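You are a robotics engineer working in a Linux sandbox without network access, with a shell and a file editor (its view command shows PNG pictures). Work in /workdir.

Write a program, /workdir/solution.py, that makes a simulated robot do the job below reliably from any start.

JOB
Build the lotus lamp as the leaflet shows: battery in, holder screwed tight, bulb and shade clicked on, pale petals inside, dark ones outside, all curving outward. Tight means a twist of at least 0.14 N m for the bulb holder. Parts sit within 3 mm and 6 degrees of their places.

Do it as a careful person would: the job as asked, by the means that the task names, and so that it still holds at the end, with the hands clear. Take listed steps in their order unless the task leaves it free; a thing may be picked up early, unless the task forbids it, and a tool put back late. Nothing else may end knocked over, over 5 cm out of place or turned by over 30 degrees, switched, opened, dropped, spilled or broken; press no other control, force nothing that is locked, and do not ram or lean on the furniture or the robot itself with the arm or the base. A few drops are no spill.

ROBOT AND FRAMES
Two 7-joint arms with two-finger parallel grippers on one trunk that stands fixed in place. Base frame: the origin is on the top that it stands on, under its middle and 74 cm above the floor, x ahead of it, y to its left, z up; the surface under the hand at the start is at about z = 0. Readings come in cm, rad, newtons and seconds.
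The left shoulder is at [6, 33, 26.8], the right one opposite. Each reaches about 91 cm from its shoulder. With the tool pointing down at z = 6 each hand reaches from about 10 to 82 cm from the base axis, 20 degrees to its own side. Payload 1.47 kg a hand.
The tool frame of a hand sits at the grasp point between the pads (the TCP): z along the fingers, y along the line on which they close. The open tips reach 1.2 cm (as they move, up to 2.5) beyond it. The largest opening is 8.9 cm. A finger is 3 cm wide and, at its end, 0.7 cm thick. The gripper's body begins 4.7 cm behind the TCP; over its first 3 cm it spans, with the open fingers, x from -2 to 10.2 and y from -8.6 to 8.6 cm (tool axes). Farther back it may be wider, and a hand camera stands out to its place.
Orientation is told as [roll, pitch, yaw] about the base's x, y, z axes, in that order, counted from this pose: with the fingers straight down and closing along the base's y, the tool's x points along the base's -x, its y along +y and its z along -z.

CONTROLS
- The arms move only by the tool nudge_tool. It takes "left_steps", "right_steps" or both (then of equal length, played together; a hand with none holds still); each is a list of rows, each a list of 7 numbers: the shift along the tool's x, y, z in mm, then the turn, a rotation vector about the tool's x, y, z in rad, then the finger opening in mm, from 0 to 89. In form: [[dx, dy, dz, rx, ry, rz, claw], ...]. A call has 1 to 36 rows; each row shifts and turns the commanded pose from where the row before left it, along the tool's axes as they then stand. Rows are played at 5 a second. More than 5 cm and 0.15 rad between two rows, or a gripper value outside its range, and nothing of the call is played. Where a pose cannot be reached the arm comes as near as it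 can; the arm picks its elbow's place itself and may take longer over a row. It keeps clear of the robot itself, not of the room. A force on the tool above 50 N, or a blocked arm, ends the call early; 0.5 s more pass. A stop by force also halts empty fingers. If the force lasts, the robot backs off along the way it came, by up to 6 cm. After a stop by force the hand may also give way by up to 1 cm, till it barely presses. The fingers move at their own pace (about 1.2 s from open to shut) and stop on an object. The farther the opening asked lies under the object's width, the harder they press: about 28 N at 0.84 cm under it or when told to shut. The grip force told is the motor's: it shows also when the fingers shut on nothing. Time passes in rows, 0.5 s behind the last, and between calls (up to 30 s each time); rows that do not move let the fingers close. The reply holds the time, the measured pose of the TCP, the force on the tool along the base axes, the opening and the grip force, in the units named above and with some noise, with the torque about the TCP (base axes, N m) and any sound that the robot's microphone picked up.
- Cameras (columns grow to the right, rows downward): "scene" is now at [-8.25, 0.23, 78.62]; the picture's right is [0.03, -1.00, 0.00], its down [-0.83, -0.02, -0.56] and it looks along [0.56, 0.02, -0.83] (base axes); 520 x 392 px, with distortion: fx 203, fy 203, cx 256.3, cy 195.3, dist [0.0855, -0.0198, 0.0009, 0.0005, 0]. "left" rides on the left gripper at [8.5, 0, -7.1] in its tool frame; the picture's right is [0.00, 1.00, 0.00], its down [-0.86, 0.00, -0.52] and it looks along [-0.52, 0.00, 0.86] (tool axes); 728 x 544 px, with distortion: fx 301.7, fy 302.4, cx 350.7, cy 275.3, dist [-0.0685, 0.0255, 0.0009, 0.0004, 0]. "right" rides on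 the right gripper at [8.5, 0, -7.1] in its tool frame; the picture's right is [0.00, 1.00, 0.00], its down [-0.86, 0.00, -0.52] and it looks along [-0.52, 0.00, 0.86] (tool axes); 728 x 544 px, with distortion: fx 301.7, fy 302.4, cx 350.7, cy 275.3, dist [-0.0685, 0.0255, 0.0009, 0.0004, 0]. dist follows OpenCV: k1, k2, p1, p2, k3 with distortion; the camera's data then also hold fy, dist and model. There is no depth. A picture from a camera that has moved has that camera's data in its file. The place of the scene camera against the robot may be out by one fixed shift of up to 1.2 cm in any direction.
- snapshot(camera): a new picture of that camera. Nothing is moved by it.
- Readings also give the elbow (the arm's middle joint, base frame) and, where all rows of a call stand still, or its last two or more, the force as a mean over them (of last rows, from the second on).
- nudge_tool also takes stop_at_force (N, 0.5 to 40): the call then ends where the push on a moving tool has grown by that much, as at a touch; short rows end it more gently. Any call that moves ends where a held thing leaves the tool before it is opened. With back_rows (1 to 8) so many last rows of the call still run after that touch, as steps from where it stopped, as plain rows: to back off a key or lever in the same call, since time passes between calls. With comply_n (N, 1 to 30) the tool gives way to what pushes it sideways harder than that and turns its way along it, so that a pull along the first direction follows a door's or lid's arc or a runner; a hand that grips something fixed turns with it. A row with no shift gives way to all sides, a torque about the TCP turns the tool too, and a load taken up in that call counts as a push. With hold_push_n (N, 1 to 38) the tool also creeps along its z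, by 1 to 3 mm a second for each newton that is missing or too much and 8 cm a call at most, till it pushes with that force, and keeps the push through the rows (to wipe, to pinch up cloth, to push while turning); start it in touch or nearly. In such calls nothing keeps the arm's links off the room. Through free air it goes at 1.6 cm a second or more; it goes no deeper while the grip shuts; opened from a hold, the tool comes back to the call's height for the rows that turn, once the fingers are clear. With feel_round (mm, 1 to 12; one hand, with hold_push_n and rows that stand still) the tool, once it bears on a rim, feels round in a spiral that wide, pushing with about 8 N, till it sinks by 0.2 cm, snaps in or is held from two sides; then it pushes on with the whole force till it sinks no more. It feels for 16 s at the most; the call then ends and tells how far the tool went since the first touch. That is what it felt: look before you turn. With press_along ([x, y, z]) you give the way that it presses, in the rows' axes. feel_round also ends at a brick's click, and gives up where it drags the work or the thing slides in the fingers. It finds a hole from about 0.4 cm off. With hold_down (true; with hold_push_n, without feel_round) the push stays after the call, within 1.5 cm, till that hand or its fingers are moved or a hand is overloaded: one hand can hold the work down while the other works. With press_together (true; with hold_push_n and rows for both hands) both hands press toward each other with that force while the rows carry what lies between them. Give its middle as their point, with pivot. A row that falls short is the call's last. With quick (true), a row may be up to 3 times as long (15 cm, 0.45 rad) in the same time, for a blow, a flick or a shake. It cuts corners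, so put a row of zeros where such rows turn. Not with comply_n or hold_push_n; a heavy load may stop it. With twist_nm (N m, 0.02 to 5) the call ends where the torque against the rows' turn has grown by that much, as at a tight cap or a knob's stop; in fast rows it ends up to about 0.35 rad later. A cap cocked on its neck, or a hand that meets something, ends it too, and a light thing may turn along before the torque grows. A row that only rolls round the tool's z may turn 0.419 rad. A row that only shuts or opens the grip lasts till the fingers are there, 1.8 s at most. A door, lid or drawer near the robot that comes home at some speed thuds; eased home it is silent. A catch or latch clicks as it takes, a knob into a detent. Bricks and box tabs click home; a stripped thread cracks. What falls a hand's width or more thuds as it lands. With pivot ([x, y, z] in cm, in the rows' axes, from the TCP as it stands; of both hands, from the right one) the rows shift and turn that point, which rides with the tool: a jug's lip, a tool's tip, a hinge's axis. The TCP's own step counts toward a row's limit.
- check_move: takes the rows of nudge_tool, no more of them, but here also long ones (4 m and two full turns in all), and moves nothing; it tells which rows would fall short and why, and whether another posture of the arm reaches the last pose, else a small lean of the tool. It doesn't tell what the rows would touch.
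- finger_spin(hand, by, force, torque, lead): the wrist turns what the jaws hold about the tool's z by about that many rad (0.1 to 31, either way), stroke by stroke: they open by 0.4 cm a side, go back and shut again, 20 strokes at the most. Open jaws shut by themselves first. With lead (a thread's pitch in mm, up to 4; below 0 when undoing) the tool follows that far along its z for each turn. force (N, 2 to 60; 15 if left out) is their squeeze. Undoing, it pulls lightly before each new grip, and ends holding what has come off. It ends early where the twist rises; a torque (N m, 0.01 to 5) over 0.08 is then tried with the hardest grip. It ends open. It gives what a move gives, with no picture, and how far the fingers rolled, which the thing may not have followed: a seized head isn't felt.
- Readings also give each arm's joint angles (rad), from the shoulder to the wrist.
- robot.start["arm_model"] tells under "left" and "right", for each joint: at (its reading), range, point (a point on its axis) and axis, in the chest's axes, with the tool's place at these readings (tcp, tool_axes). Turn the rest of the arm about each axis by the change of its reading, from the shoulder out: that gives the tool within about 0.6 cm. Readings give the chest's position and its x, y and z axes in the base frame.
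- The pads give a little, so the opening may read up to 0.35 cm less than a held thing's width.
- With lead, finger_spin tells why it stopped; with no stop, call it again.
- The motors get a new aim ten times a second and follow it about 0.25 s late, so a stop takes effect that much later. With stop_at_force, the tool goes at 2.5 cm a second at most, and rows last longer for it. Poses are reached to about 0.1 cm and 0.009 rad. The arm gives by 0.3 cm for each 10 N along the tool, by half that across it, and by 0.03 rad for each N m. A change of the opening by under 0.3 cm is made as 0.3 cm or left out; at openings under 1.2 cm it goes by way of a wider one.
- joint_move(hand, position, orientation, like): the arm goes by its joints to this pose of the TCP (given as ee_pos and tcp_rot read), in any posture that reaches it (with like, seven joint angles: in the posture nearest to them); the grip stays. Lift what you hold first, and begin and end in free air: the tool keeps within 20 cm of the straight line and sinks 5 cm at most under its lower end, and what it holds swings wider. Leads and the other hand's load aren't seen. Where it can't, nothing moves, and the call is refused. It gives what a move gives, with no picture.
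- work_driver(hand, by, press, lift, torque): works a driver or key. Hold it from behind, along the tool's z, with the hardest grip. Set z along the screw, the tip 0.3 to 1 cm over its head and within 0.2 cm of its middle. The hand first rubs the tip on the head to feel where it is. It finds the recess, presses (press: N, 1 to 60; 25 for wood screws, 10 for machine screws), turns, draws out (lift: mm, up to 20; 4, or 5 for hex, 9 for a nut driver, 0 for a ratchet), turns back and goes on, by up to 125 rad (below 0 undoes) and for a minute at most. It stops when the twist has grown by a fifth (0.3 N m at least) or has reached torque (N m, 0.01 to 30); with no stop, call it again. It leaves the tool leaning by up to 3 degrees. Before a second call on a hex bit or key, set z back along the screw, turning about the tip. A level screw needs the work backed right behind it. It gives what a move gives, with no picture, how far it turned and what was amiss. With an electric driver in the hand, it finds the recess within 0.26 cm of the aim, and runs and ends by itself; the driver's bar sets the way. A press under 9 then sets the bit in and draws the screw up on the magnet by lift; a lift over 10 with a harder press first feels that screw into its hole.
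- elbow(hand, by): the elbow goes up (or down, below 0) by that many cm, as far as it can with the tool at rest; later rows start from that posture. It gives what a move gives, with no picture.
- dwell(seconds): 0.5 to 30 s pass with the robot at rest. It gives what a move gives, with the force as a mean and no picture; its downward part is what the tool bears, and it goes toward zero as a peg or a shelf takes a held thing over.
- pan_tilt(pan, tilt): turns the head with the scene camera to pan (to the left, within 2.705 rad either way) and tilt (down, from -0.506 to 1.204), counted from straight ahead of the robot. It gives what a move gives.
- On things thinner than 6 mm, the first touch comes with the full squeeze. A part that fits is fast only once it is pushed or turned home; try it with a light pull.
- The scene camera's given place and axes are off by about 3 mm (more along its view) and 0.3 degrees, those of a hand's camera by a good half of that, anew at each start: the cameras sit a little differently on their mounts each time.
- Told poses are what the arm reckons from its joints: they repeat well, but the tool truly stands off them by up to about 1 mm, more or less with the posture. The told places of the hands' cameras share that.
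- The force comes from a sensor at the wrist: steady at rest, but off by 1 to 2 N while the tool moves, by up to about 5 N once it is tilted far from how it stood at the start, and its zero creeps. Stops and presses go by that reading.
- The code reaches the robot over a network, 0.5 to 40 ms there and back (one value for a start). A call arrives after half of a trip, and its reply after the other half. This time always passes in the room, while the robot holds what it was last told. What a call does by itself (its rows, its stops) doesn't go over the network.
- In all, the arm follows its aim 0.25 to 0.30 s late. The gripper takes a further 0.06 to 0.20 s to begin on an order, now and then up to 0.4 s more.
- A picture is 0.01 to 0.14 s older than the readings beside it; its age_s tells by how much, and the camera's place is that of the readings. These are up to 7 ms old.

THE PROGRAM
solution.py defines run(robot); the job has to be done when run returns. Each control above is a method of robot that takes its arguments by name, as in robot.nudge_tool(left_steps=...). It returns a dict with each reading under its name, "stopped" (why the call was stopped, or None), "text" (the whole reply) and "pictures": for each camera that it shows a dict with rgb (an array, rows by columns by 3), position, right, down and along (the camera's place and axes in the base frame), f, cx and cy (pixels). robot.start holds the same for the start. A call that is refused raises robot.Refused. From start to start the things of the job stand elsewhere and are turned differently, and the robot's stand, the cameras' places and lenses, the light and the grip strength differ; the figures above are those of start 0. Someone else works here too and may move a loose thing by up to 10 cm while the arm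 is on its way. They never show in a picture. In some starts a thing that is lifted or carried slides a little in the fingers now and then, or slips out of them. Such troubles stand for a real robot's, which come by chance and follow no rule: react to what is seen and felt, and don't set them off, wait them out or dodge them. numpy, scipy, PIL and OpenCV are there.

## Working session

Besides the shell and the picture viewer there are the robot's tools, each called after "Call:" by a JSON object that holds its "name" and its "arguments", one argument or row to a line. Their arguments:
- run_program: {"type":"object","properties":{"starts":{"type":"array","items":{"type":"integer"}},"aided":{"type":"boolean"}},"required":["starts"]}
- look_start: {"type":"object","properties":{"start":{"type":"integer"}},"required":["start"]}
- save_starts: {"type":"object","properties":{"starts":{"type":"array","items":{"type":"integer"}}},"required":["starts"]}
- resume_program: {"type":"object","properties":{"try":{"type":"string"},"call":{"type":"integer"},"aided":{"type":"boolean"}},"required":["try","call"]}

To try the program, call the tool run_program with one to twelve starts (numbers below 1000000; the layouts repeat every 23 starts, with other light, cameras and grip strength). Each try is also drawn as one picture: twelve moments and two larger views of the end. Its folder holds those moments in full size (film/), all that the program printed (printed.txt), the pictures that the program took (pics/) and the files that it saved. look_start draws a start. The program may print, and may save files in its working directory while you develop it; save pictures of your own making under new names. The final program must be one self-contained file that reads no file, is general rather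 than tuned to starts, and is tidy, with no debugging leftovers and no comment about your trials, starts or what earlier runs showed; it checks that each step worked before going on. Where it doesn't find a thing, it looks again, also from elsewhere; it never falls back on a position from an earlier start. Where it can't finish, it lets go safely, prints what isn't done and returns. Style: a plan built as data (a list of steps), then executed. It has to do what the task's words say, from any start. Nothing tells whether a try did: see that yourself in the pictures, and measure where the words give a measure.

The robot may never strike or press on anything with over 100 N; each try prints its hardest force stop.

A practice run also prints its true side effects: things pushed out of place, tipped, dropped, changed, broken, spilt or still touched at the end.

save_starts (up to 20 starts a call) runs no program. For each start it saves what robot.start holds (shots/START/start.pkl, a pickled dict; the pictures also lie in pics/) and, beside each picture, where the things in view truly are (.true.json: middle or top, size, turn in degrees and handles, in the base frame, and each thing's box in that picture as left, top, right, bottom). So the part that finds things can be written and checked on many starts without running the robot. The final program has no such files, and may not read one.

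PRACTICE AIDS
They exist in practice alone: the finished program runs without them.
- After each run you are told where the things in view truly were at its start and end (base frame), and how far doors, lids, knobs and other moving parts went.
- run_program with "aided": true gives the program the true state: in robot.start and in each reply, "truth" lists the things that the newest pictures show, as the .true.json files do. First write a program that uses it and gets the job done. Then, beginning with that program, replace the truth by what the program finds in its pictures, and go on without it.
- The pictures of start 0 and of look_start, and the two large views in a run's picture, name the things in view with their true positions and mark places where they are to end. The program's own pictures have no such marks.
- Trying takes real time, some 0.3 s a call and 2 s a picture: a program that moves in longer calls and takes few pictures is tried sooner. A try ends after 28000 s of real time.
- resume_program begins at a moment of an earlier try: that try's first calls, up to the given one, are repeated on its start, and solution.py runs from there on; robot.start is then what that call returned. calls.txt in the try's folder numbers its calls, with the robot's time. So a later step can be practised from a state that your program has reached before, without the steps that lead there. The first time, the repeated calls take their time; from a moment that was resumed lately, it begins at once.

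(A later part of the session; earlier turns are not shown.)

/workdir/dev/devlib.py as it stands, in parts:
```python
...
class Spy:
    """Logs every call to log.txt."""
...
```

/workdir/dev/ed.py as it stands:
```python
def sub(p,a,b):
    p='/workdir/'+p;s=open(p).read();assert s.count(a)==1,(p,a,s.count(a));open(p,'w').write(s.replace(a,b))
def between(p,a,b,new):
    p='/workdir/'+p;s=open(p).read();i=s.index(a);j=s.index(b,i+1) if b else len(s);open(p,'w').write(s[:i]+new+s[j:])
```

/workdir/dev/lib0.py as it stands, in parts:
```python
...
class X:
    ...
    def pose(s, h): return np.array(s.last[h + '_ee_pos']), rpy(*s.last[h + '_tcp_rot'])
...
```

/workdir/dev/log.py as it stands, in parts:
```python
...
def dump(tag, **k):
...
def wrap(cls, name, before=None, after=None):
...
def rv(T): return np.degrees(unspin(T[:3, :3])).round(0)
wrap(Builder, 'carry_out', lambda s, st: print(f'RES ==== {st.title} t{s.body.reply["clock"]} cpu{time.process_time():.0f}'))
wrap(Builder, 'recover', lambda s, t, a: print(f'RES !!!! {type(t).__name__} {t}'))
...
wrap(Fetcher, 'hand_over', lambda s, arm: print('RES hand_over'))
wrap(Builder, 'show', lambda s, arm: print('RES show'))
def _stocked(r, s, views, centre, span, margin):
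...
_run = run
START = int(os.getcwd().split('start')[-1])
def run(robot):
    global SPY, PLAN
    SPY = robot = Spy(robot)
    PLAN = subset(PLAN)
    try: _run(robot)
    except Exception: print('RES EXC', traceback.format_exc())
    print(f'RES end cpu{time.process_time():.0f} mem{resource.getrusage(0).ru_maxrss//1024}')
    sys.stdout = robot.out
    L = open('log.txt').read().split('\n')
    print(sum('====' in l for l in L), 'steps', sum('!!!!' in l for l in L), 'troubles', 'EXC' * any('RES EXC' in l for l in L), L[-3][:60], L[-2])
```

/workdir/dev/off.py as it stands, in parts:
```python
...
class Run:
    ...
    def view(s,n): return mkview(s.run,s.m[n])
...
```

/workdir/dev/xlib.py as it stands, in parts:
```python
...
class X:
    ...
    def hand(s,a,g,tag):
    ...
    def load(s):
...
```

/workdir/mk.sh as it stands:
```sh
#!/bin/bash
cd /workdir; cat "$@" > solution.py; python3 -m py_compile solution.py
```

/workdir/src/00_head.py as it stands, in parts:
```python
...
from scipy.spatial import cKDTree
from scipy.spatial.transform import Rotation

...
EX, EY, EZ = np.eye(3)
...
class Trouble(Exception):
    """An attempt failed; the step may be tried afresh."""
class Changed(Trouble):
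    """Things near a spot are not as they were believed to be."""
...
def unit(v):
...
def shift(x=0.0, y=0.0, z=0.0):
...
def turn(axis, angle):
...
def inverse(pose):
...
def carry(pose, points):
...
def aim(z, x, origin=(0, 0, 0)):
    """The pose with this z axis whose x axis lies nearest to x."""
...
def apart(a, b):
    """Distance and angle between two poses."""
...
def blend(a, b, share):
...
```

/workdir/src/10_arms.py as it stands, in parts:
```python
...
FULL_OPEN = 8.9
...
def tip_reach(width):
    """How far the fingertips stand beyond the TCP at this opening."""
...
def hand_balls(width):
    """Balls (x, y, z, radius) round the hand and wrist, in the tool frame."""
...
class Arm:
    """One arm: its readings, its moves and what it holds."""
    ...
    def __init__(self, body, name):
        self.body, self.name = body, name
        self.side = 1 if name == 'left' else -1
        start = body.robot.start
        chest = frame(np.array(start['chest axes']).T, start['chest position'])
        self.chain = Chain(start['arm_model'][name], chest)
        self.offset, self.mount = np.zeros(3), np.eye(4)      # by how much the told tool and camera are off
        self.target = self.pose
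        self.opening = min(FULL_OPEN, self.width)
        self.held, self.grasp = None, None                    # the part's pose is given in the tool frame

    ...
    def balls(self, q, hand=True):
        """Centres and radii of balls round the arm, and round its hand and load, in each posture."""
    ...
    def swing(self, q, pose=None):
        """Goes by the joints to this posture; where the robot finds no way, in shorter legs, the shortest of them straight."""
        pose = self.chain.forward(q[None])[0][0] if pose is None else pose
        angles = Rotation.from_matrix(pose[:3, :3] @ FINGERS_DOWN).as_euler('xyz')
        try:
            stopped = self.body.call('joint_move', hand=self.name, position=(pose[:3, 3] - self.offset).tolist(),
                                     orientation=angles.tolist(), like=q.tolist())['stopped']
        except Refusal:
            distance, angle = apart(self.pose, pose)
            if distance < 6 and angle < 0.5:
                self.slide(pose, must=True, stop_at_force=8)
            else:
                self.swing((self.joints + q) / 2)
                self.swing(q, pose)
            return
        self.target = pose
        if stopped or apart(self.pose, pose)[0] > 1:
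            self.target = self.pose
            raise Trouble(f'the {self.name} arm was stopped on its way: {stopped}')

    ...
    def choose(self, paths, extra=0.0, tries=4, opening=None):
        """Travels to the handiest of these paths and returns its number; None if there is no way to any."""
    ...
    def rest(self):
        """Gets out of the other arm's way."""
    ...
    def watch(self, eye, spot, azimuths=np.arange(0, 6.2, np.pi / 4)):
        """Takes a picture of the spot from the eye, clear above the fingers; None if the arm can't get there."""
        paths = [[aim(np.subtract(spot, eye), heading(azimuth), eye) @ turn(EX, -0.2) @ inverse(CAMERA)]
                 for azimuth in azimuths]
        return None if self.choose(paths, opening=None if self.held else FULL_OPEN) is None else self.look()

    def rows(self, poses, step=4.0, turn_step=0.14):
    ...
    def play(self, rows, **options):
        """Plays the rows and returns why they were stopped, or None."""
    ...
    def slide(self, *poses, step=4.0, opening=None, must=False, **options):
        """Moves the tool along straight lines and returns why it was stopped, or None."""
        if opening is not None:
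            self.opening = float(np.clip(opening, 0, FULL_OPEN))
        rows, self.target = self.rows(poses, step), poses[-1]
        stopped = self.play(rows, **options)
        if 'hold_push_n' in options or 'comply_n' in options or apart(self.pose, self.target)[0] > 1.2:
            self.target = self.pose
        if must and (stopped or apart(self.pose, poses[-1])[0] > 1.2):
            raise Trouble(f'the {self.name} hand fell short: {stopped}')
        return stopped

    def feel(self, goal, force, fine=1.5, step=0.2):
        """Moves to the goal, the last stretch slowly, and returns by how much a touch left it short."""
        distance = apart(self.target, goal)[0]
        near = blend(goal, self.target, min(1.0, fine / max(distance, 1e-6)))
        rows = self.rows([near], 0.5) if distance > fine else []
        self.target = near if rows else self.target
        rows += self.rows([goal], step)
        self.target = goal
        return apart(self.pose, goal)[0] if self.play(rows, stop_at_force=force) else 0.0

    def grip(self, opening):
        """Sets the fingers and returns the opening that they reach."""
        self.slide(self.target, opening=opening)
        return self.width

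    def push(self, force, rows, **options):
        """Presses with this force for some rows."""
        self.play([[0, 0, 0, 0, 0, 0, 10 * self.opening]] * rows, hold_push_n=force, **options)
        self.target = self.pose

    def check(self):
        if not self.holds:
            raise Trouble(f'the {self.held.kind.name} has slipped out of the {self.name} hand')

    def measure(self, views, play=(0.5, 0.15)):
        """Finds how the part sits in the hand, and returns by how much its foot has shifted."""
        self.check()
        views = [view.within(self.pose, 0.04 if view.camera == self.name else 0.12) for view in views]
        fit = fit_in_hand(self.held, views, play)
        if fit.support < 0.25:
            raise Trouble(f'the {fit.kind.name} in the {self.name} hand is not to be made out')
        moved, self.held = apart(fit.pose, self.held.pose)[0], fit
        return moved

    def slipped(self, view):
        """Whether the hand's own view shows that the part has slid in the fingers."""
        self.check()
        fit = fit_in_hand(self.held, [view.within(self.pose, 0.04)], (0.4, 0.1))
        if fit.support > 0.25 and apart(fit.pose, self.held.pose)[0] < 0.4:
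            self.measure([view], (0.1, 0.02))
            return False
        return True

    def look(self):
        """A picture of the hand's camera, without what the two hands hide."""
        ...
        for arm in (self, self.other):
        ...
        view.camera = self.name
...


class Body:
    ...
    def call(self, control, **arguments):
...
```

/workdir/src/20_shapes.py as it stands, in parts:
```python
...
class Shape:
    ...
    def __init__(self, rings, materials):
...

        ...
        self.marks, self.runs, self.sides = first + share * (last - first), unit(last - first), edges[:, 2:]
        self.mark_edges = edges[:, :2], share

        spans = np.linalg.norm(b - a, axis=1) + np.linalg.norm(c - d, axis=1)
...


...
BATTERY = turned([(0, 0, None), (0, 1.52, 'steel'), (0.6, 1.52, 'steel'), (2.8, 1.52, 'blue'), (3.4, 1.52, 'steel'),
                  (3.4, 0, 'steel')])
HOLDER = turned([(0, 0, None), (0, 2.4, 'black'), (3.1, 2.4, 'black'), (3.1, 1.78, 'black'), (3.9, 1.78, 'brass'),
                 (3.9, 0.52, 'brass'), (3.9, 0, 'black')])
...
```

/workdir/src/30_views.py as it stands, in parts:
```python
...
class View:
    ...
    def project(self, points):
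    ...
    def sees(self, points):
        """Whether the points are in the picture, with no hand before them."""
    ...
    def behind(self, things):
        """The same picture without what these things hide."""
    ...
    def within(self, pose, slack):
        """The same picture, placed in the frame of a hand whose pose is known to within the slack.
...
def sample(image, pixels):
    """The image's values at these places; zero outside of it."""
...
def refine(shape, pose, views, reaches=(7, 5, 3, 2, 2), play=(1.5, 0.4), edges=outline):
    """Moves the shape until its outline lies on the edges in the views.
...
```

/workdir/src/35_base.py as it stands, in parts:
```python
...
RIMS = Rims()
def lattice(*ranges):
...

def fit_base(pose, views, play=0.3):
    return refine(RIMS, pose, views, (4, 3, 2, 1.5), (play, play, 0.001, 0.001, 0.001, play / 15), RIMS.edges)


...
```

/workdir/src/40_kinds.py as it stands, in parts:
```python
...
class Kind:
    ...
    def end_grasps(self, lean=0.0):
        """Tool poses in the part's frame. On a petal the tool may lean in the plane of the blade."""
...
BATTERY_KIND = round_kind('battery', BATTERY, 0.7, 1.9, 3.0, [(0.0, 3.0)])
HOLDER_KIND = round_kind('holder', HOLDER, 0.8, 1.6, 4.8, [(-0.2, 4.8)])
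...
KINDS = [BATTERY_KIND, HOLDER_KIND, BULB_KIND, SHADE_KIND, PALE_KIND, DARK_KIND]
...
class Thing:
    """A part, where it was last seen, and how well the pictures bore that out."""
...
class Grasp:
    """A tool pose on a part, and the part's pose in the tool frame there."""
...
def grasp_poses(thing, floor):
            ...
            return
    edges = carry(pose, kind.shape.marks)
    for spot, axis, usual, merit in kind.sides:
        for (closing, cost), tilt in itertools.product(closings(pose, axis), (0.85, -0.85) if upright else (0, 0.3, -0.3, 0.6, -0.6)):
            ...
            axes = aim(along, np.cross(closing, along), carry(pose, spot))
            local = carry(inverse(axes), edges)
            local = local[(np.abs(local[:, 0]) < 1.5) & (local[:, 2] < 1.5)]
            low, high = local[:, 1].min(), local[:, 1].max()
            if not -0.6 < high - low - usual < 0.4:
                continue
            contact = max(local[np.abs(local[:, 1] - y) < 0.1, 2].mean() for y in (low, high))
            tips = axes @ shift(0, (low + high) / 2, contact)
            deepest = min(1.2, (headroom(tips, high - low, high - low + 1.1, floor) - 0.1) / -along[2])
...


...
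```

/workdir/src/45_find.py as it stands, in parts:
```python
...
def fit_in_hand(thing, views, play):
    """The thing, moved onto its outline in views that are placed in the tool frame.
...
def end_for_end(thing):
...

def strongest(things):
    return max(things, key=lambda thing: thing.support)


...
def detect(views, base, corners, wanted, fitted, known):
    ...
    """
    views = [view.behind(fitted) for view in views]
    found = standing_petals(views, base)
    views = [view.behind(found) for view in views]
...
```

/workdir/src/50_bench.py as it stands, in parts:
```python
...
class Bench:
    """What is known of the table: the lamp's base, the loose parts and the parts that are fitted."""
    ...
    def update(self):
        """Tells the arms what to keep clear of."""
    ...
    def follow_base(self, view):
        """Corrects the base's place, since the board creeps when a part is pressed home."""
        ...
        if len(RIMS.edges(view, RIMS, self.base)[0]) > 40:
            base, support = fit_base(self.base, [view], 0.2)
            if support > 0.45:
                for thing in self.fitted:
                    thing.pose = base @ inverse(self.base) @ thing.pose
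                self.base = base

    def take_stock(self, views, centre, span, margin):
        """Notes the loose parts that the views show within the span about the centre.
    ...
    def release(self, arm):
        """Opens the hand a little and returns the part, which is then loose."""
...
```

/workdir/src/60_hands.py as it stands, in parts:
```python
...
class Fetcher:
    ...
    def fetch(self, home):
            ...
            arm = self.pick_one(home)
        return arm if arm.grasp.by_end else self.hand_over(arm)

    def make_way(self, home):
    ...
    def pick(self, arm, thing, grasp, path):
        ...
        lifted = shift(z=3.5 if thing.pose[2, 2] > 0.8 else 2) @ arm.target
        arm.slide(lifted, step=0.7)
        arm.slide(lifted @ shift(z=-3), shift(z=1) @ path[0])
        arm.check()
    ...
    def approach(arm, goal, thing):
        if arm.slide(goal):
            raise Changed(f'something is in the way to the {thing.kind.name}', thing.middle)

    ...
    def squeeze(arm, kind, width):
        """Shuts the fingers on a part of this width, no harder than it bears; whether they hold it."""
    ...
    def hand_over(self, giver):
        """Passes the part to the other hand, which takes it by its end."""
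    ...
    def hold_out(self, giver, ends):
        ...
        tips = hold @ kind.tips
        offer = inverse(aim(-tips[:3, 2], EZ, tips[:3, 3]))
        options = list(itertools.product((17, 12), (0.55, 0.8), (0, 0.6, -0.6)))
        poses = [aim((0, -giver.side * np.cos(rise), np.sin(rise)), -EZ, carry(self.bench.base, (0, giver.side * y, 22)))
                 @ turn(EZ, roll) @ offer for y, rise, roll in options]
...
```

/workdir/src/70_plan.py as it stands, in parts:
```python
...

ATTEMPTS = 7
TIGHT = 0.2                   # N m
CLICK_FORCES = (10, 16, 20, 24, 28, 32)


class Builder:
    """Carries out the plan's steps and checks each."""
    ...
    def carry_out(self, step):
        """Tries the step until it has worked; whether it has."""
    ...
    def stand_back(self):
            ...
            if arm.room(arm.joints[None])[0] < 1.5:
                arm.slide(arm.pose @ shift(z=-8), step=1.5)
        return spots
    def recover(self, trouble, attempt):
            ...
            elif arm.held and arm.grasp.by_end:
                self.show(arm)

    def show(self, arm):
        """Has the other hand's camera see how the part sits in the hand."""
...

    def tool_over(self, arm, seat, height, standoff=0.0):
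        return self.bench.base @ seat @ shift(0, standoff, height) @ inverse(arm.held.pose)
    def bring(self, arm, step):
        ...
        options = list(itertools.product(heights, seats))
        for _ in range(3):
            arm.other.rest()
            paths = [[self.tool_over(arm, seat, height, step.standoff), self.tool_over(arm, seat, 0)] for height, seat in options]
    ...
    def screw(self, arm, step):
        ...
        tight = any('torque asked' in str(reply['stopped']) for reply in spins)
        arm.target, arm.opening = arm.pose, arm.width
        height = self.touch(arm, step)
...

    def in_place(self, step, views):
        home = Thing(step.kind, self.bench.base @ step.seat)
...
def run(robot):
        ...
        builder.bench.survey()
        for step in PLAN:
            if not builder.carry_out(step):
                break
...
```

View /workdir/v/a.png

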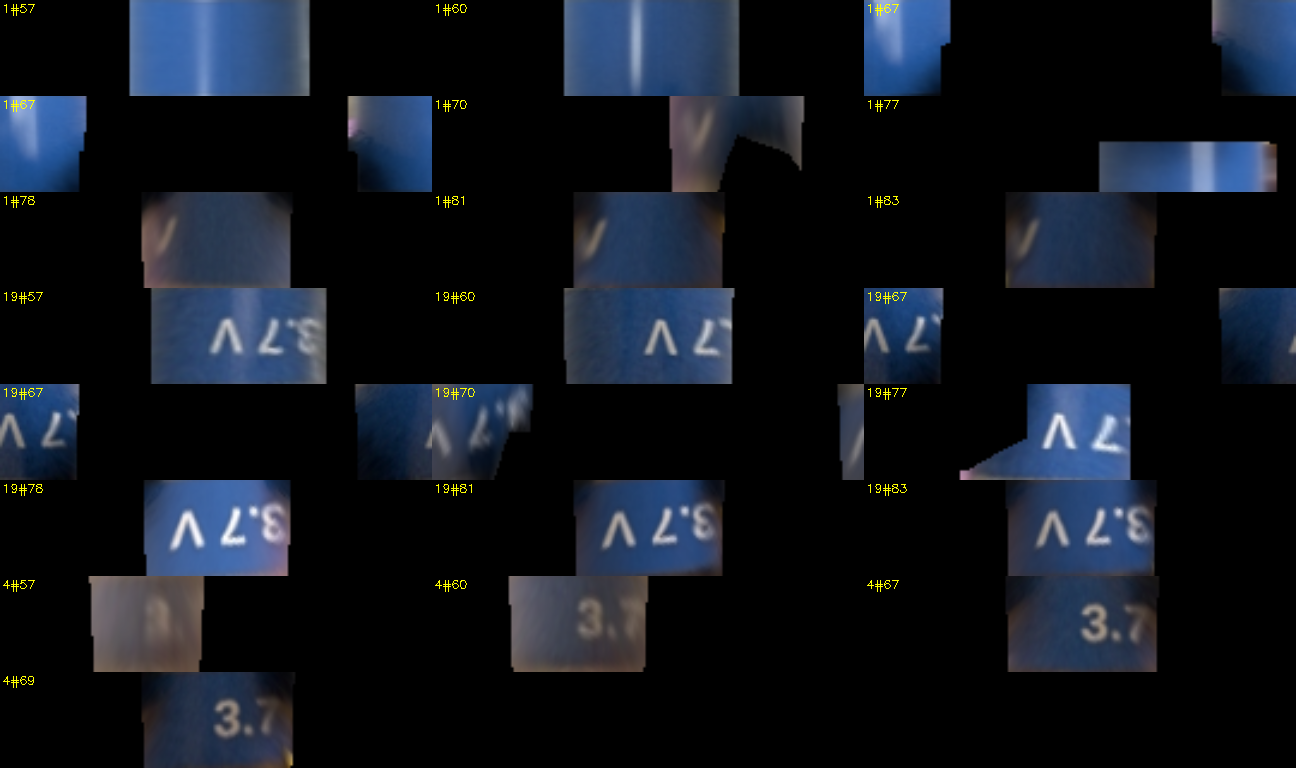

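```bash
cd /workdir/dev && python3 - <<'E'
from ed import *
sub('src/45_find.py','def strongest(things):','''def print_upright(view, pose):
    """How clearly the "3.7 V" on a battery in this pose reads upright; below zero if it stands on its head."""
    angle, z = np.meshgrid(np.radians(np.arange(0, 480, 2)), np.linspace(2.5, 0.9, 30))
    outward = np.stack([np.cos(angle), np.sin(angle), 0 * angle], -1)
    band = carry(pose, 1.52 * outward + z[..., None] * EZ)
    shown = np.sum(unit(view.place - band) * (outward @ pose[:3, :3].T), -1) > 0.3
    shown &= view.sees(band.reshape(-1, 3)).reshape(shown.shape)
    red = np.log(sample(view.rgb, view.project(band))[..., 0] + np.float32(15))
    ink = shown * np.clip(2 * (red - cv2.morphologyEx(red, cv2.MORPH_OPEN, np.ones((7, 7)))) - 0.2, 0, 1)
    ink = np.maximum(ink - np.median(ink, 0), 0)
    strokes = [[(2, 2), (6, 1), (10, 3), (9, 7), (5, 8), (10, 10), (10, 13), (6, 15), (2, 14)], [(15, 14), (15, 15)],
               [(20, 1), (30, 1), (24, 15)], [(36, 1), (42, 15), (48, 1)]]
    text = cv2.polylines(np.zeros((17, 51), np.float32), [np.int32(stroke) for stroke in strokes], False, 1, 2)
    up, down = (cv2.matchTemplate(ink, turned_text, cv2.TM_CCORR).max() for turned_text in (text, text[::-1, ::-1].copy()))
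    return (up - down) / text.sum()


def strongest(things):''')
E
cat > t_lbl.py <<'E'
from off import *
for run in ('022_start1','022_start19','022_start4'):
    R=Run(run);o=[]
    for t in R.things:
        if t.get('kind')=='battery' and t.get('play',[1])[0]>.2:
            T=t.get('tool',np.eye(4))@t['after']
            for n in t['views'][-(1+(t['tag']=='hand')):]: o.append(f'{n}:{print_upright(R.view(n),T):.3f}')
    print(run,*o)
E
python3 t_lbl.py
```

```text
022_start1 57:-0.003 60:-0.001 67:0.001 67:0.000 70:0.002 77:0.000 78:0.001 81:-0.001 83:0.000
022_start19 57:-0.089 60:-0.069 67:-0.081 67:-0.082 70:0.020 77:-0.072 78:-0.108 81:-0.099 83:-0.122
022_start4 57:-0.000 60:0.024 67:0.069 69:0.055
```

```bash
cd /workdir/dev && python3 - <<'E'
from ed import *
A='src/10_arms.py'
sub(A,"        self.target = self.pose\n        self.opening =","        self.target, self.adrift = self.pose, False           # adrift: the robot has shifted the target by itself\n        self.opening =")
sub(A,"        self.target = pose\n        if stopped or apart","        self.target, self.adrift = pose, False\n        if stopped or apart")
sub(A,'''        if 'hold_push_n' in options or 'comply_n' in options or apart(self.pose, self.target)[0] > 1.2:
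            self.target = self.pose
        if must and (stopped or apart(self.pose, poses[-1])[0] > 1.2):
            raise Trouble(f'the {self.name} hand fell short: {stopped}')
        return stopped
''','''        if apart(self.pose, self.target)[0] > 1.2:
            self.target = self.pose
        if must and (stopped or apart(self.pose, poses[-1])[0] > 1.2):
            raise Trouble(f'the {self.name} hand fell short: {stopped}')
        return stopped

    def withdraw(self, pose, step=1.5):
        """Moves out of touch, into free air, where the tool's true target shows again."""
        self.slide(pose, *[pose] * 2 * self.adrift, step=step)
        if self.adrift:
            self.target, self.adrift = self.pose, False
''')
between(A,"    def push(self, force, rows","    def check(self)",'''    def bear(self, goal, force, steady=False):
        """Goes down toward the goal until it bears on something with this force, or something clicks.

        The arm gives sideways under a load; with steady each step makes up for that.
        """
        idle, snaps = self.force[2], self.body.snaps
        if self.feel(goal, 4, 4) > 0.9 and self.force[2] - idle < 1.5:
            self.feel(goal, 4, 4)
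        start = self.pose
        for _ in range(int(force / 2) + 5):
            if self.force[2] - idle > force or self.body.snaps > snaps or self.pose[2, 3] < goal[2, 3] + 0.12:
                break
            stray = (start - self.pose)[:3, 3] * (0.8, 0.8, 0) * steady
            target = shift(*stray - 0.15 * EZ) @ self.target
            rows, self.target = self.rows([target, target]), target
            self.play(rows)

    def feel_round(self):
        """Presses lightly downward and feels round for a hole."""
        self.play(self.rows([self.target] * 3), hold_push_n=8, feel_round=4, press_along=(-self.pose[2, :3]).tolist())
        self.target, self.adrift = self.pose, True

''')
sub(A,'''        if fit.support < 0.25:
            raise''','''        if fit.support < 0.3:
            raise''')
between(A,"    def slipped(self, view):","    def look(self)",'''    def steady(self, view, least):
        """Whether the hand's own view shows, with at least this support, that the part hasn't slid in the fingers."""
        self.check()
        views = [view.within(self.pose, 0.04)]
        fit = fit_in_hand(self.held, views, (0.4, 0.1))
        if fit.support < least or apart(fit.pose, self.held.pose)[0] > 0.4:
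            return False
        self.held = fit_in_hand(self.held, views, (0.1, 0.02))
        return True

''')
sub(A,'''        """Finds how the part sits in the hand, and returns by how much its foot has shifted."""''','''        """Finds how the part sits in the hand."""''')
sub(A,"    def measure(self, views, play=(0.5, 0.15)):","    def measure(self, views):")
sub(A,"        fit = fit_in_hand(self.held, views, play)","        fit = fit_in_hand(self.held, views, (0.5, 0.15))")
sub(A,'''        moved, self.held = apart(fit.pose, self.held.pose)[0], fit
        return moved
''','''        self.held = fit
''')
sub(A,"def bear(self, goal, force, steady=False):","def bear(self, goal, force, straight=False):")
sub(A,"with steady each step","with straight each step")
sub(A,"(0.8, 0.8, 0) * steady","(0.8, 0.8, 0) * straight")
# a picture is only taken from where the hand has room
sub(A,'''        return None if self.choose(paths, opening''','''        theirs, radii = self.other.balls(self.other.joints[None])
        ours = hand_balls(FULL_OPEN)
        paths = [path for path in paths if (cdist(carry(path[0], ours[:, :3]), theirs[0]) - radii - ours[:, 3:]).min() > 0.5]
        return None if not paths or self.choose(paths, opening''')
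sub('src/00_head.py',"from scipy.spatial.transform","from scipy.spatial.distance import cdist\nfrom scipy.spatial.transform")

sub('src/20_shapes.py',"        self.mark_edges = edges[:, :2], share\n","")

K='src/40_kinds.py'
sub(K,'''    edges = carry(pose, kind.shape.marks)
''','''    if pose[2, 2] < -0.95 and not kind.is_petal:
        for roll in np.arange(0, 3, np.pi / 6):
            yield pose @ turn(EZ, roll) @ shift(z=1.3), kind.width, 1.0, False
        return
    edges = carry(pose, kind.shape.marks)
''')
sub(K,'''            local = carry(inverse(axes), edges)
            local = local[(np.abs(local[:, 0]) < 1.5) & (local[:, 2] < 1.5)]
            low, high = local[:, 1].min(), local[:, 1].max()
            if not -0.6 < high - low - usual < 0.4:
                continue
''','''            local = carry(inverse(axes), edges)
            beyond = np.maximum(np.abs(local[:, 0]), local[:, 2]) - 1.5
            local, widest = local[beyond < 0], np.ptp(local[beyond < 0.35, 1])
            low, high = local[:, 1].min(), local[:, 1].max()
            if not -0.6 < high - low - usual < 0.4 or widest > high - low + 0.25:
                continue
''')

sub('src/35_base.py','''    return refine(RIMS, pose, views, (4, 3, 2, 1.5), (play''','''    return refine(RIMS, pose, views, reaches, (play''')
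sub('src/35_base.py',"def fit_base(pose, views, play=0.3):","def fit_base(pose, views, play, reaches=(4, 3, 2, 1.5)):")
B='src/50_bench.py'
sub(B,'''            base, support = fit_base(self.base, [view], 0.2)
            if support > 0.45:
''','''            base, support = fit_base(self.base, [view], 0.2)
            if support < 0.6:
                guesses = [shift(x, y) @ self.base for x, y, _ in lattice((-0.6, 0.6, 4), (-0.6, 0.6, 4), (0, 0, 1))]
                far, clearer = max((fit_base(guess, [view], 0.2) for guess in guesses), key=lambda fit: fit[1])
                base, support = (far, clearer) if clearer > support + 0.1 else (base, support)
            if support > 0.45:
''')
sub('src/35_base.py',"def fit_base(pose, views, play, reaches=(4, 3, 2, 1.5)):","def fit_base(pose, views, play):")
sub('src/35_base.py',"views, reaches, (play","views, (4, 3, 2, 1.5), (play")
sub('src/45_find.py',"    views = [view.behind(fitted) for view in views]\n","    views = [view.behind([thing for thing in fitted if thing.kind.shape not in (BATTERY, HOLDER)]) for view in views]\n")

H='src/60_hands.py'
sub(H,'''        return arm if arm.grasp.by_end else self.hand_over(arm)
''','''        if not arm.grasp.by_end:
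            arm = self.hand_over(arm)
        if kind is BATTERY_KIND and self.upside_down(arm):
            arm.held = end_for_end(arm.held)
            arm.grasp = Grasp(arm.grasp.pose, arm.held.pose, kind.width, False)
            arm = self.hand_over(arm)
        return arm

    def upside_down(self, arm):
        """Whether the battery's print shows that it is held by its foot."""
        sign = print_upright(arm.look(), arm.pose @ arm.held.pose)
        for angle in (np.pi / 2, 0, np.pi):
            if abs(sign) < 0.05:
                sign += print_upright(self.show(arm, [angle])[-1], arm.pose @ arm.held.pose)
        return sign < -0.03

    def show(self, arm, angles=(0, np.pi, 0.5, -0.5, 2.6, -2.6)):
        """Has both cameras see how the part sits in the hand, turned by one of the angles; returns the views."""
        arm.other.rest()
        spot = self.bench.base @ shift(0, 12 * arm.side, 20)
        arm.choose([[spot @ turn(EZ, arm.side * angle) @ inverse(arm.held.pose)] for angle in angles])
        middle, views = carry(arm.pose, arm.held.middle), [arm.look()]
        for x, y in ((0, 19), (9, 16), (-9, 16)):
            if len(views) < 2:
                view = arm.other.watch(middle + (x, -y * arm.side, 9), middle, (0, np.pi))
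                views += [view] if view else []
        arm.measure(views)
        return views
''')
sub(H,'''        offer = inverse(aim(-tips[:3, 2], EZ, tips[:3, 3]))
        options = list(itertools.product((17, 12), (0.55, 0.8), (0, 0.6, -0.6)))
''','''        offer = inverse(aim(-tips[:3, 2], (-0.2, 0, 1), tips[:3, 3]))
        head_on = tips[2, 2] < -0.8
        options = list(itertools.product((12, 0) if head_on else (17, 12), (0, 0.2) if head_on else (0.55, 0.8), (0, 0.6, -0.6)))
''')
sub(H,'''        arm.slide(lifted, step=0.7)
''','''        if arm.slide(lifted, step=0.5, stop_at_force=12):
            self.failures.append(grasp.pose)
            raise Changed(f'the {thing.kind.name} is stuck', bench.release(arm).middle)
''')

P='src/70_plan.py'
sub(P,"ATTEMPTS = 7\n","ATTEMPTS = 9\n")
sub(P,"CLICK_FORCES = (10, 16, 20, 24, 28, 32)\n","LIGHT, FIRM = 3, 28           # N\n")
sub(P,"                self.show(arm)\n\n    def show","                self.fetcher.show(arm)\n\n    def show")
between(P,"    def show(self, arm):","    def tool_over","")
between(P,"        for _ in range(3):\n            arm.other.rest()","    def in_place(",'''        for least in (0.42, 0.25, 0.15):
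            arm.other.rest()
            paths = [[self.tool_over(arm, seat, height, step.standoff), self.tool_over(arm, seat, 0)] for height, seat in options]
            best = arm.choose(paths, [-0.2 * height for height, _ in options])
            if best is None:
                raise Trouble(f'the {arm.name} hand finds no way to the lamp')
            seat, near = options[best][1], step.rim + 1.2
            if arm.steady(arm.look(), least):
                arm.slide(self.tool_over(arm, seat, near, step.standoff), self.tool_over(arm, seat, near), step=2, must=True)
                view = arm.look()
                if arm.steady(view, least):
                    bench.follow_base(view.behind([Thing(step.kind, arm.pose @ arm.held.pose)]))
                    return seat
                arm.slide(self.tool_over(arm, seat, near, step.standoff), paths[best][0], step=2, must=True)
            self.fetcher.show(arm)
        raise Trouble(f'the {step.kind.name} keeps sliding in the fingers')

    def lower(self, arm, step, seat):
        """Lets the part down into its place, feeling round for it if it lands on the rim."""
        def too_high():
            arm.check()
            return (inverse(self.bench.base @ seat) @ arm.pose @ arm.held.pose)[2, 3] > step.rest + 0.4

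        arm.slide(self.tool_over(arm, seat, step.rim + 0.6))
        arm.bear(self.tool_over(arm, seat, step.rest - 0.45), LIGHT)
        if too_high():
            arm.feel_round()
        if too_high():
            self.lift_out(arm, step, seat, 'does not go in')

    def lift_out(self, arm, step, seat, fault):
        """Gives up this attempt, with the part in hand and clear of the lamp."""
        arm.withdraw(shift(z=step.rim + 1.2) @ arm.target, 0.7)
        above = self.tool_over(arm, seat, step.rim + 1.2, step.standoff)
        arm.slide(above, shift(z=9) @ above, step=2)
        raise Trouble(f'the {step.kind.name} {fault}')

    def let_go(self, arm):
        """Releases the part, takes the hand back and looks; returns the part and the view."""
        thing = self.bench.release(arm)
        arm.withdraw(arm.target @ shift(z=-5))
        arm.slide(shift(z=4) @ arm.target, opening=FULL_OPEN)
        view = arm.look()
        self.bench.follow_base(view.behind([thing]))
        return thing, view

    def touch(self, arm, step, force):
        """Presses the part with the shut fingertips, and returns how far above its seat it then is."""
        top = self.bench.base @ step.seat @ shift(z=step.kind.shape.points[:, 2].max())
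        on_top = aim(-EZ, arm.pose[:3, 0], top[:3, 3]) @ shift(z=-tip_reach(0))
        arm.slide(shift(z=step.rim + 1.2) @ on_top, step=1.5, must=True)
        arm.grip(0)
        arm.bear(shift(z=-0.8) @ on_top, force, straight=force > LIGHT)
        height = arm.pose[2, 3] - on_top[2, 3]
        arm.slide(shift(z=1) @ on_top, step=0.4)
        arm.slide(shift(z=step.rim + 3) @ on_top)
        arm.grip(step.kind.width + 2)
        return height

    def take_back(self, arm, step, thing, height, fault):
        """Takes a part that isn't fitted as it should be off its place again."""
        if height > -0.5:
            thing.pose = aim(EZ, -arm.pose[:3, 0], (self.bench.base @ step.seat)[:3, 3] + max(height, 0) * EZ)
            goal = thing.pose @ min(step.kind.end_grasps(), key=lambda end: apart(thing.pose @ end, arm.pose)[1])
            arm.feel(goal, 4)
            if step.kind is HOLDER_KIND:
                self.spin(arm, -1)
            if self.fetcher.squeeze(arm, step.kind, step.kind.width):
                self.bench.loose.remove(thing)
                arm.held = Thing(step.kind, inverse(goal) @ thing.pose)
                self.lift_out(arm, step, inverse(self.bench.base) @ thing.pose, fault)
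        raise Changed(f'the {step.kind.name} {fault}', thing.middle)

    def spin(self, arm, way):
        """Turns the holder on until it is tight, or off until it is free; whether it came to that."""
        replies = (self.body.call('finger_spin', hand=arm.name, by=11 * way, force=25, lead=2 * way,
                                  torque=TIGHT if way > 0 else 3 * TIGHT) for _ in range(4))
        ended = any('torque asked' in str(reply['stopped']) if way > 0 else arm.grip_force > 5 for reply in replies)
        arm.target, arm.opening, arm.adrift = arm.pose, arm.width, True
        return ended

    def drop_in(self, arm, step):
        thing, _ = self.let_go(arm)
        height = self.touch(arm, step, LIGHT)
        if abs(height) > 0.3:
            self.take_back(arm, step, thing, height, 'is not at its height')
        return thing

    def screw(self, arm, step):
        tight = self.spin(arm, 1)
        thing, _ = self.let_go(arm)
        height = self.touch(arm, step, LIGHT)
        if abs(height) > 0.3 or not tight:
            self.take_back(arm, step, thing, height, 'does not come tight at its height')
        return thing

    def click(self, arm, step):
        (thing, _), snaps = self.let_go(arm), self.body.snaps
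        for _ in range(3):
            height = self.touch(arm, step, FIRM)
            if self.body.snaps > snaps:
                return thing
            if abs(height) > 0.4:
                break
        self.take_back(arm, step, thing, height, 'does not click')

    def leave(self, arm, step):
        thing, view = self.let_go(arm)
        if not self.in_place(step, [view]):
            raise Changed(f'the {step.kind.name} does not stand in its socket', thing.middle)
        return thing

''')
E
sed -n '/def carry_out/,/def tool_over/p' ../src/70_plan.py | head -5; grep -n "finger" ../runs/022_start4/log.txt | cut -c1-400
```

```text
    def carry_out(self, step):
        """Tries the step until it has worked; whether it has."""
        trouble = None
        for attempt in range(ATTEMPTS):
            try:
125:#95 t171.6 finge R [43.98, 2.06, 8.46] [-0.009, -0.005, 2.058] F[-0.3, 0.3, 0.2] w7.12 g0.0 {'by': 11, 'force': 25, 'torque': 0.2, 'lead': 2} fingers rolled: 10.996 | strokes: 4
126:#96 t220.4 finge R [44.1, 2.06, 8.19] [-0.009, 0.011, -2.646] F[-0.3, 0.1, -0.3] w7.15 g0.1 {'by': 11, 'force': 25, 'torque': 0.2, 'lead': 2} fingers rolled: 7.383 | strokes: 5 | stopped: the twist at the wrist rose to the torque asked for
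```

```bash
cd /workdir/dev && python3 - <<'E'
from ed import *
A='src/10_arms.py'
sub(A,"        self.target, self.adrift = self.pose, False           # adrift: the robot has shifted the target by itself\n","        self.target = self.pose\n")
sub(A,"        self.target, self.adrift = pose, False\n","        self.target = pose\n")
sub(A,"        self.target, self.adrift = self.pose, True\n","        self.target = self.pose\n")
between(A,"    def withdraw(","    def feel(",'''    def ease(self, pose, step=1.5):
        """Moves slowly to a pose in free air, where it shows whether the robot has shifted the target under a load."""
        stopped = self.slide(pose, pose, step=step)
        distance, angle = apart(self.pose, pose)
        if distance > 0.18 or angle > 0.018:
            self.target = self.pose
        return stopped

''')
between(A,"    def feel(","    def grip(",'''    def feel(self, goal, force, fine=1.5, step=0.2):
        """Moves to the goal, the last stretch slowly, and returns by how much a touch left it short."""
        start, distance = self.target, max(apart(self.target, goal)[0], 1e-6)
        near = blend(goal, start, min(1.0, fine / distance))
        rows = self.rows([near], 0.5) if distance > fine else []
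        self.target = near if rows else start
        rows += self.rows([goal], step)
        self.target = goal
        if not self.play(rows, stop_at_force=force):
            return 0.0
        short = (goal - self.pose)[:3, 3] @ (goal - start)[:3, 3] / distance
        self.target = blend(goal, start, short / distance)
        return short

''')
P='src/70_plan.py'
sub(P,"        arm.slide(self.tool_over(arm, seat, step.rim + 0.6))\n","        arm.ease(self.tool_over(arm, seat, step.rim + 0.9))\n        arm.slide(self.tool_over(arm, seat, step.rim + 0.5))\n")
sub(P,"arm.withdraw(shift(z=step.rim + 1.2) @ arm.target, 0.7)","arm.ease(shift(z=step.rim + 1.2) @ arm.target, 0.7)")
between(P,"    def let_go(","    def touch(",'''    def look_back(self, arm, thing):
        """Takes the open hand back from the part, and returns its view of it."""
        arm.ease(arm.target @ shift(z=-5))
        arm.slide(shift(z=4) @ arm.target, opening=FULL_OPEN)
        view = arm.look()
        self.bench.follow_base(view.behind([thing]))
        return view

''')
sub(P,"arm.target, arm.opening, arm.adrift = arm.pose, arm.width, True","arm.target, arm.opening = arm.pose, arm.width")
sub(P,'''        thing, _ = self.let_go(arm)
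        height = self.touch(arm, step, LIGHT)
        if abs(height) > 0.3:''','''        thing = self.bench.release(arm)
        self.look_back(arm, thing)
        height = self.touch(arm, step, LIGHT)
        if abs(height) > 0.3:''')
sub(P,'''        tight = self.spin(arm, 1)
        thing, _ = self.let_go(arm)
''','''        thing = self.bench.release(arm)
        tight = self.spin(arm, 1)
        self.look_back(arm, thing)
''')
sub(P,"        (thing, _), snaps = self.let_go(arm), self.body.snaps\n","        thing, snaps = self.bench.release(arm), self.body.snaps\n        self.look_back(arm, thing)\n")
sub(P,'''        thing, view = self.let_go(arm)
        if not self.in_place(step, [view]):''','''        thing = self.bench.release(arm)
        if not self.in_place(step, [self.look_back(arm, thing)]):''')
sub(P,"                arm.slide(arm.pose @ shift(z=-8), step=1.5)","                arm.ease(arm.pose @ shift(z=-8))")
sub('src/60_hands.py',"        if arm.slide(goal):\n            raise Changed(f'something","        if arm.ease(goal, 3):\n            raise Changed(f'something")

L='dev/log.py'
sub(L,"wrap(Builder, 'show',","wrap(Fetcher, 'show',")
sub(L,"lambda s, arm: print('RES show'))","lambda s, arm, *a: print('RES show', a))\nwrap(Arm, 'feel_round', lambda s: print('RES feel_round'))\nwrap(Builder, 'take_back', lambda s, *a: print('RES take_back', a[3:]))\nwrap(Fetcher, 'upside_down', None, lambda r, *a: print('RES upside_down', r))\nwrap(Arm, 'bear', None, lambda r, s, g, *a, **k: print(f'RES   bear {(s.pose - g)[:3, 3]} F{s.force}'))")
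sub(L,"wrap(Builder, 'carry_out', lambda s, st: print(f'RES ==== {st.title} t{s.body.reply[\"clock\"]} cpu{time.process_time():.0f}'))",
'''def pack(t): return t and (t.kind.name, t.pose, t.support)
def _step(s, st):
    global BUILDER
    BUILDER = s
    print(f'RES ==== {st.title} t{s.body.reply["clock"]} n{SPY.n} cpu{time.process_time():.0f}')
    save_state()
def save_state():
    s = BUILDER; b = s.bench
    with open('states.pk', 'ab') as f: pickle.dump(dict(n=SPY.n, base=b.base, loose=[pack(t) for t in b.loose], done={k.title: pack(t) for k, t in s.done.items()}, fresh=b.fresh,
        arms={a.name: (a.mount, a.offset, a.target, a.opening, pack(a.held), a.grasp and a.grasp.__dict__) for a in b.arms}), f)
wrap(Builder, 'carry_out', _step)
wrap(Builder, 'bring', lambda *a: (print(f'RES bring n{SPY.n}'), save_state()))
wrap(Builder, 'recover', lambda *a: save_state())''')
between(L,"def run(robot):",None,'''RESUME = None
def load_state(b, run, n):
    f = open(f'/workdir/runs/{run}/states.pk', 'rb')
    while True:
        s = pickle.load(f)
        if s['n'] == n: break
    KD = {k.name: k for k in KINDS}; un = lambda t: t and Thing(KD[t[0]], t[1], t[2]); bench = b.bench
    bench.base, bench.loose, bench.fresh, bench.surveyed = s['base'], [un(t) for t in s['loose']], s['fresh'], True
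    b.done = {st: un(s['done'][st.title]) for st in PLAN if st.title in s['done']}; bench.fitted = list(b.done.values())
    for a in bench.arms:
        a.mount, a.offset, a.target, a.opening, held, g = s['arms'][a.name]; a.held, a.grasp = un(held), g and Grasp(**g)
    bench.update(); SPY.n = n
    return b
def run(robot):
    global SPY, PLAN
    SPY = robot = Spy(robot)
    PLAN = subset(PLAN)
    if RESUME:
        init = Builder.__init__
        def loaded(s, r): init(s, r); load_state(s, *RESUME)
        Builder.__init__ = loaded; Bench.locate = lambda s: None
        survey = Bench.survey
        def skip(s): Bench.survey = survey
        Bench.survey = skip
    try: _run(robot)
    except Exception: print('RES EXC', traceback.format_exc())
    print(f'RES end cpu{time.process_time():.0f} mem{resource.getrusage(0).ru_maxrss//1024}')
    sys.stdout = robot.out
    L = open('log.txt').read().split('\\n')
    print(sum('====' in l for l in L), 'steps', sum('!!!!' in l for l in L), 'troubles', 'EXC' * any('RES EXC' in l for l in L), L[-3][:60], L[-2])
def subset(P): return P
''')
sub(P,'''        for step in PLAN:
            if not builder.carry_out(step):''','''        for step in PLAN:
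            if step not in builder.done and not builder.carry_out(step):''')
E
cat t_plan.py fake.py
```

```text
import glob,pickle,sys,time
exec(open('/workdir/dev/off.py').read());exec(open('/workdir/dev/fake.py').read().replace('from off import *','').split("if __name__")[0])
KD={k.name:k for k in KINDS}
def layout(r): 
    b,f=pk(f'/workdir/runs/{r}/found.pk');return b,[Thing(KD[n],T,s) for n,T,s in f]
settle=lambda t,*a,**k:Thing(t.kind,t.pose,.8);fit_in_hand=settle;filled=lambda *a:(1,.9)
Bench.follow_base=lambda s,v:None;Bench.surprising=lambda *a:False;Bench.before=lambda s,v,t:v;View.behind=lambda s,t:s;View.balance=lambda s,b:None
def _stock(s,*a): s.fresh=s.surveyed=True;s.update()
Bench.take_stock=_stock
Arm.holds=property(lambda s:s.held is not None)
def _sq(arm,kind,width): arm.grip(width);return True
Fetcher.squeeze=staticmethod(_sq)
def _spin(s,**k): s.r=dict(s.r,stopped='torque asked');s.t+=80;return s.r
Fake.finger_spin=_spin
_t=Builder.touch
def _touch(s,*a): _t(s,*a);s.body.snaps+=1;return 0
Builder.touch=_touch
_p=Fetcher.pick
def _pick(s,arm,thing,g,path):
    print(f'   pick {arm.name[0]} {thing.kind.name} {thing.middle.round(0)} w{g.width:.1f}/{g.opening:.1f} at {inverse(g.hold)[:3,3].round(1)} tilt {np.arccos(-g.pose[2,2]):.2f} m{g.merit:.2f} t{s.bench.body.robot.t:.0f} cpu{time.process_time():.0f}') if V else 0
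    G.append(g.merit);return _p(s,arm,thing,g,path)
Fetcher.pick=_pick
V='v' in sys.argv
for r in sys.argv[1:]:
    if r=='v':continue
    G=[];c0=time.process_time();n=int(r.split('start')[1]);f=Fake(n%23,False);B=Builder(f);B.bench.base,B.bench.loose=layout(r);B.bench.take_stock()
    for st in PLAN:
        if not B.carry_out(st):break
    B.stand_down();print(r,len(B.done),'t',round(f.t),'calls',f.calls,'cpu',round(time.process_time()-c0),'picks',len(G),'worst merits',np.sort(G)[:4])
from off import *
class Fake:
    """kinematics only"""
    class Refused(Exception): pass
    def __init__(s,n,verbose=True):
        s.start=pk(f'/workdir/shots/{n}/start.pkl');s.r=dict(s.start);s.b=Body(s);s.t=0;s.v=verbose;s.cmd={h:a.pose for h,a in s.b.arms.items()};s.calls=0
    def set(s,h,q,T):
        s.r=dict(s.r);s.cmd[h]=T;s.r[h+'_joint angles']=q;s.r[h+'_ee_pos']=T[:3,3];s.r[h+'_tcp_rot']=Rotation.from_matrix(T[:3,:3]@FINGERS_DOWN).as_euler('xyz');s.r['stopped']=None;s.calls+=1
    def joint_move(s,hand,position,orientation,like):
        q=np.array(like);dt=.9+np.max(abs(q-s.r[hand+'_joint angles'])*[1.4,1.4,1.4,1.4,1,1,1]);s.t+=dt;s.set(hand,q,tool_pose(position,*orientation))
        if s.v:print(f'{s.t:.0f} J',hand[0],np.array(position),q)
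        return s.r
    def nudge_tool(s,left_steps=None,right_steps=None,**k):
        h='left' if left_steps else 'right';rows=left_steps or right_steps;T=s.cmd[h];q=np.array(s.r[h+'_joint angles'])[None];ch=s.b.arms[h].chain
        for r in rows:
            T=T@frame(spin(r[3:6]),np.array(r[:3])/10);q,ok=ch.solve(T,q,4,False)
        s.t+=.5+.2*len(rows);s.set(h,q[0],T);s.r[h+'_gripper_width']=rows[-1][6]/10
        if s.v:print(f'{s.t:.0f} n',h[0],T[:3,3],q[0],'' if ok[0] else 'SHORT')
        return s.r
    def snapshot(s,camera):
        p=dict(s.start['pictures'][camera]);C=s.cmd[camera]@CAMERA;p.update(position=C[:3,3],right=C[:3,0],down=C[:3,1],along=C[:3,2]);return {'pictures':{camera:p}}
if __name__=='__main__':
    for n in(0,1):
        f=Fake(n,n==1);body=Body(f);b=Bench(body);b.base=shift(44,-3 if n==0 else 2);b.update();t=time.time();vs=b.survey();print(len(vs),f.t,time.time()-t)
        g=lattice((24,68,12),(-52,52,27),(2,0,1));g[:,1]+=b.base[1,3];print(sum((v.sees(g)&(np.linalg.norm(g-v.place,axis=1)<38)).astype(int) for v in vs).reshape(12,27)[::-1,::-1])
```

```bash
cd /workdir/dev && sed -i 's/^settle=lambda/LB=[]\nprint_upright=lambda *a:LB.pop() if LB else .1\nsettle=lambda/; s/^    G=\[\];c0/    LB[:]=[-.1,0,0,0];G=[];c0/' t_plan.py && (python3 t_plan.py 021_start1 021_start4 021_start7 > /tmp/a.txt 2>&1 & python3 t_plan.py 021_start12 021_start13 021_start19; wait; cat /tmp/a.txt)
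```

```text
021_start12 20 t 939 calls 561 cpu 33 picks 20 worst merits [0.54 0.73 0.89 1.34]
021_start13 20 t 947 calls 565 cpu 33 picks 21 worst merits [0.34 0.63 0.66 1.66]
021_start19 20 t 1055 calls 638 cpu 42 picks 23 worst merits [-0.09  0.31  0.68  1.4 ]
/workdir/src/10_arms.py:271: UserWarning: Gimbal lock detected. Setting third angle to zero since it is not possible to uniquely determine all angles.
  return next((i for i in order if self.travel(paths[i], opening)), None)
/workdir/src/10_arms.py:413: UserWarning: Gimbal lock detected. Setting third angle to zero since it is not possible to uniquely determine all angles.
  self.reply = getattr(self.robot, control)(**arguments)
021_start1 20 t 1022 calls 605 cpu 38 picks 22 worst merits [0.11 0.53 1.29 1.44]
021_start4 20 t 960 calls 580 cpu 38 picks 21 worst merits [0.87 1.1  1.23 1.34]
021_start7 20 t 929 calls 545 cpu 33 picks 20 worst merits [0.33 0.54 0.69 1.2 ]/workdir/src/10_arms.py:271: UserWarning: Gimbal lock detected. Setting third angle to zero since it is not possible to uniquely determine all angles.
  return next((i for i in order if self.travel(paths[i], opening)), None)
/workdir/src/10_arms.py:413: UserWarning: Gimbal lock detected. Setting third angle to zero since it is not possible to uniquely determine all angles.
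  self.reply = getattr(self.robot, control)(**arguments)
```

```bash
cd /workdir && sed -i 's/(0, 0.2) if head_on/(0.08, 0.25) if head_on/' src/60_hands.py
./mk.sh src/*.py dev/devlib.py dev/log.py; free -m; df -h /workdir | tail -1; du -sh runs
```

```text
               total        used        free      shared  buff/cache   available
Mem:            3984         328        3564          13         313        3656
Swap:              0           0           0
/dev/vda        252G  2.5G   79G   3% /
922M	runs
```

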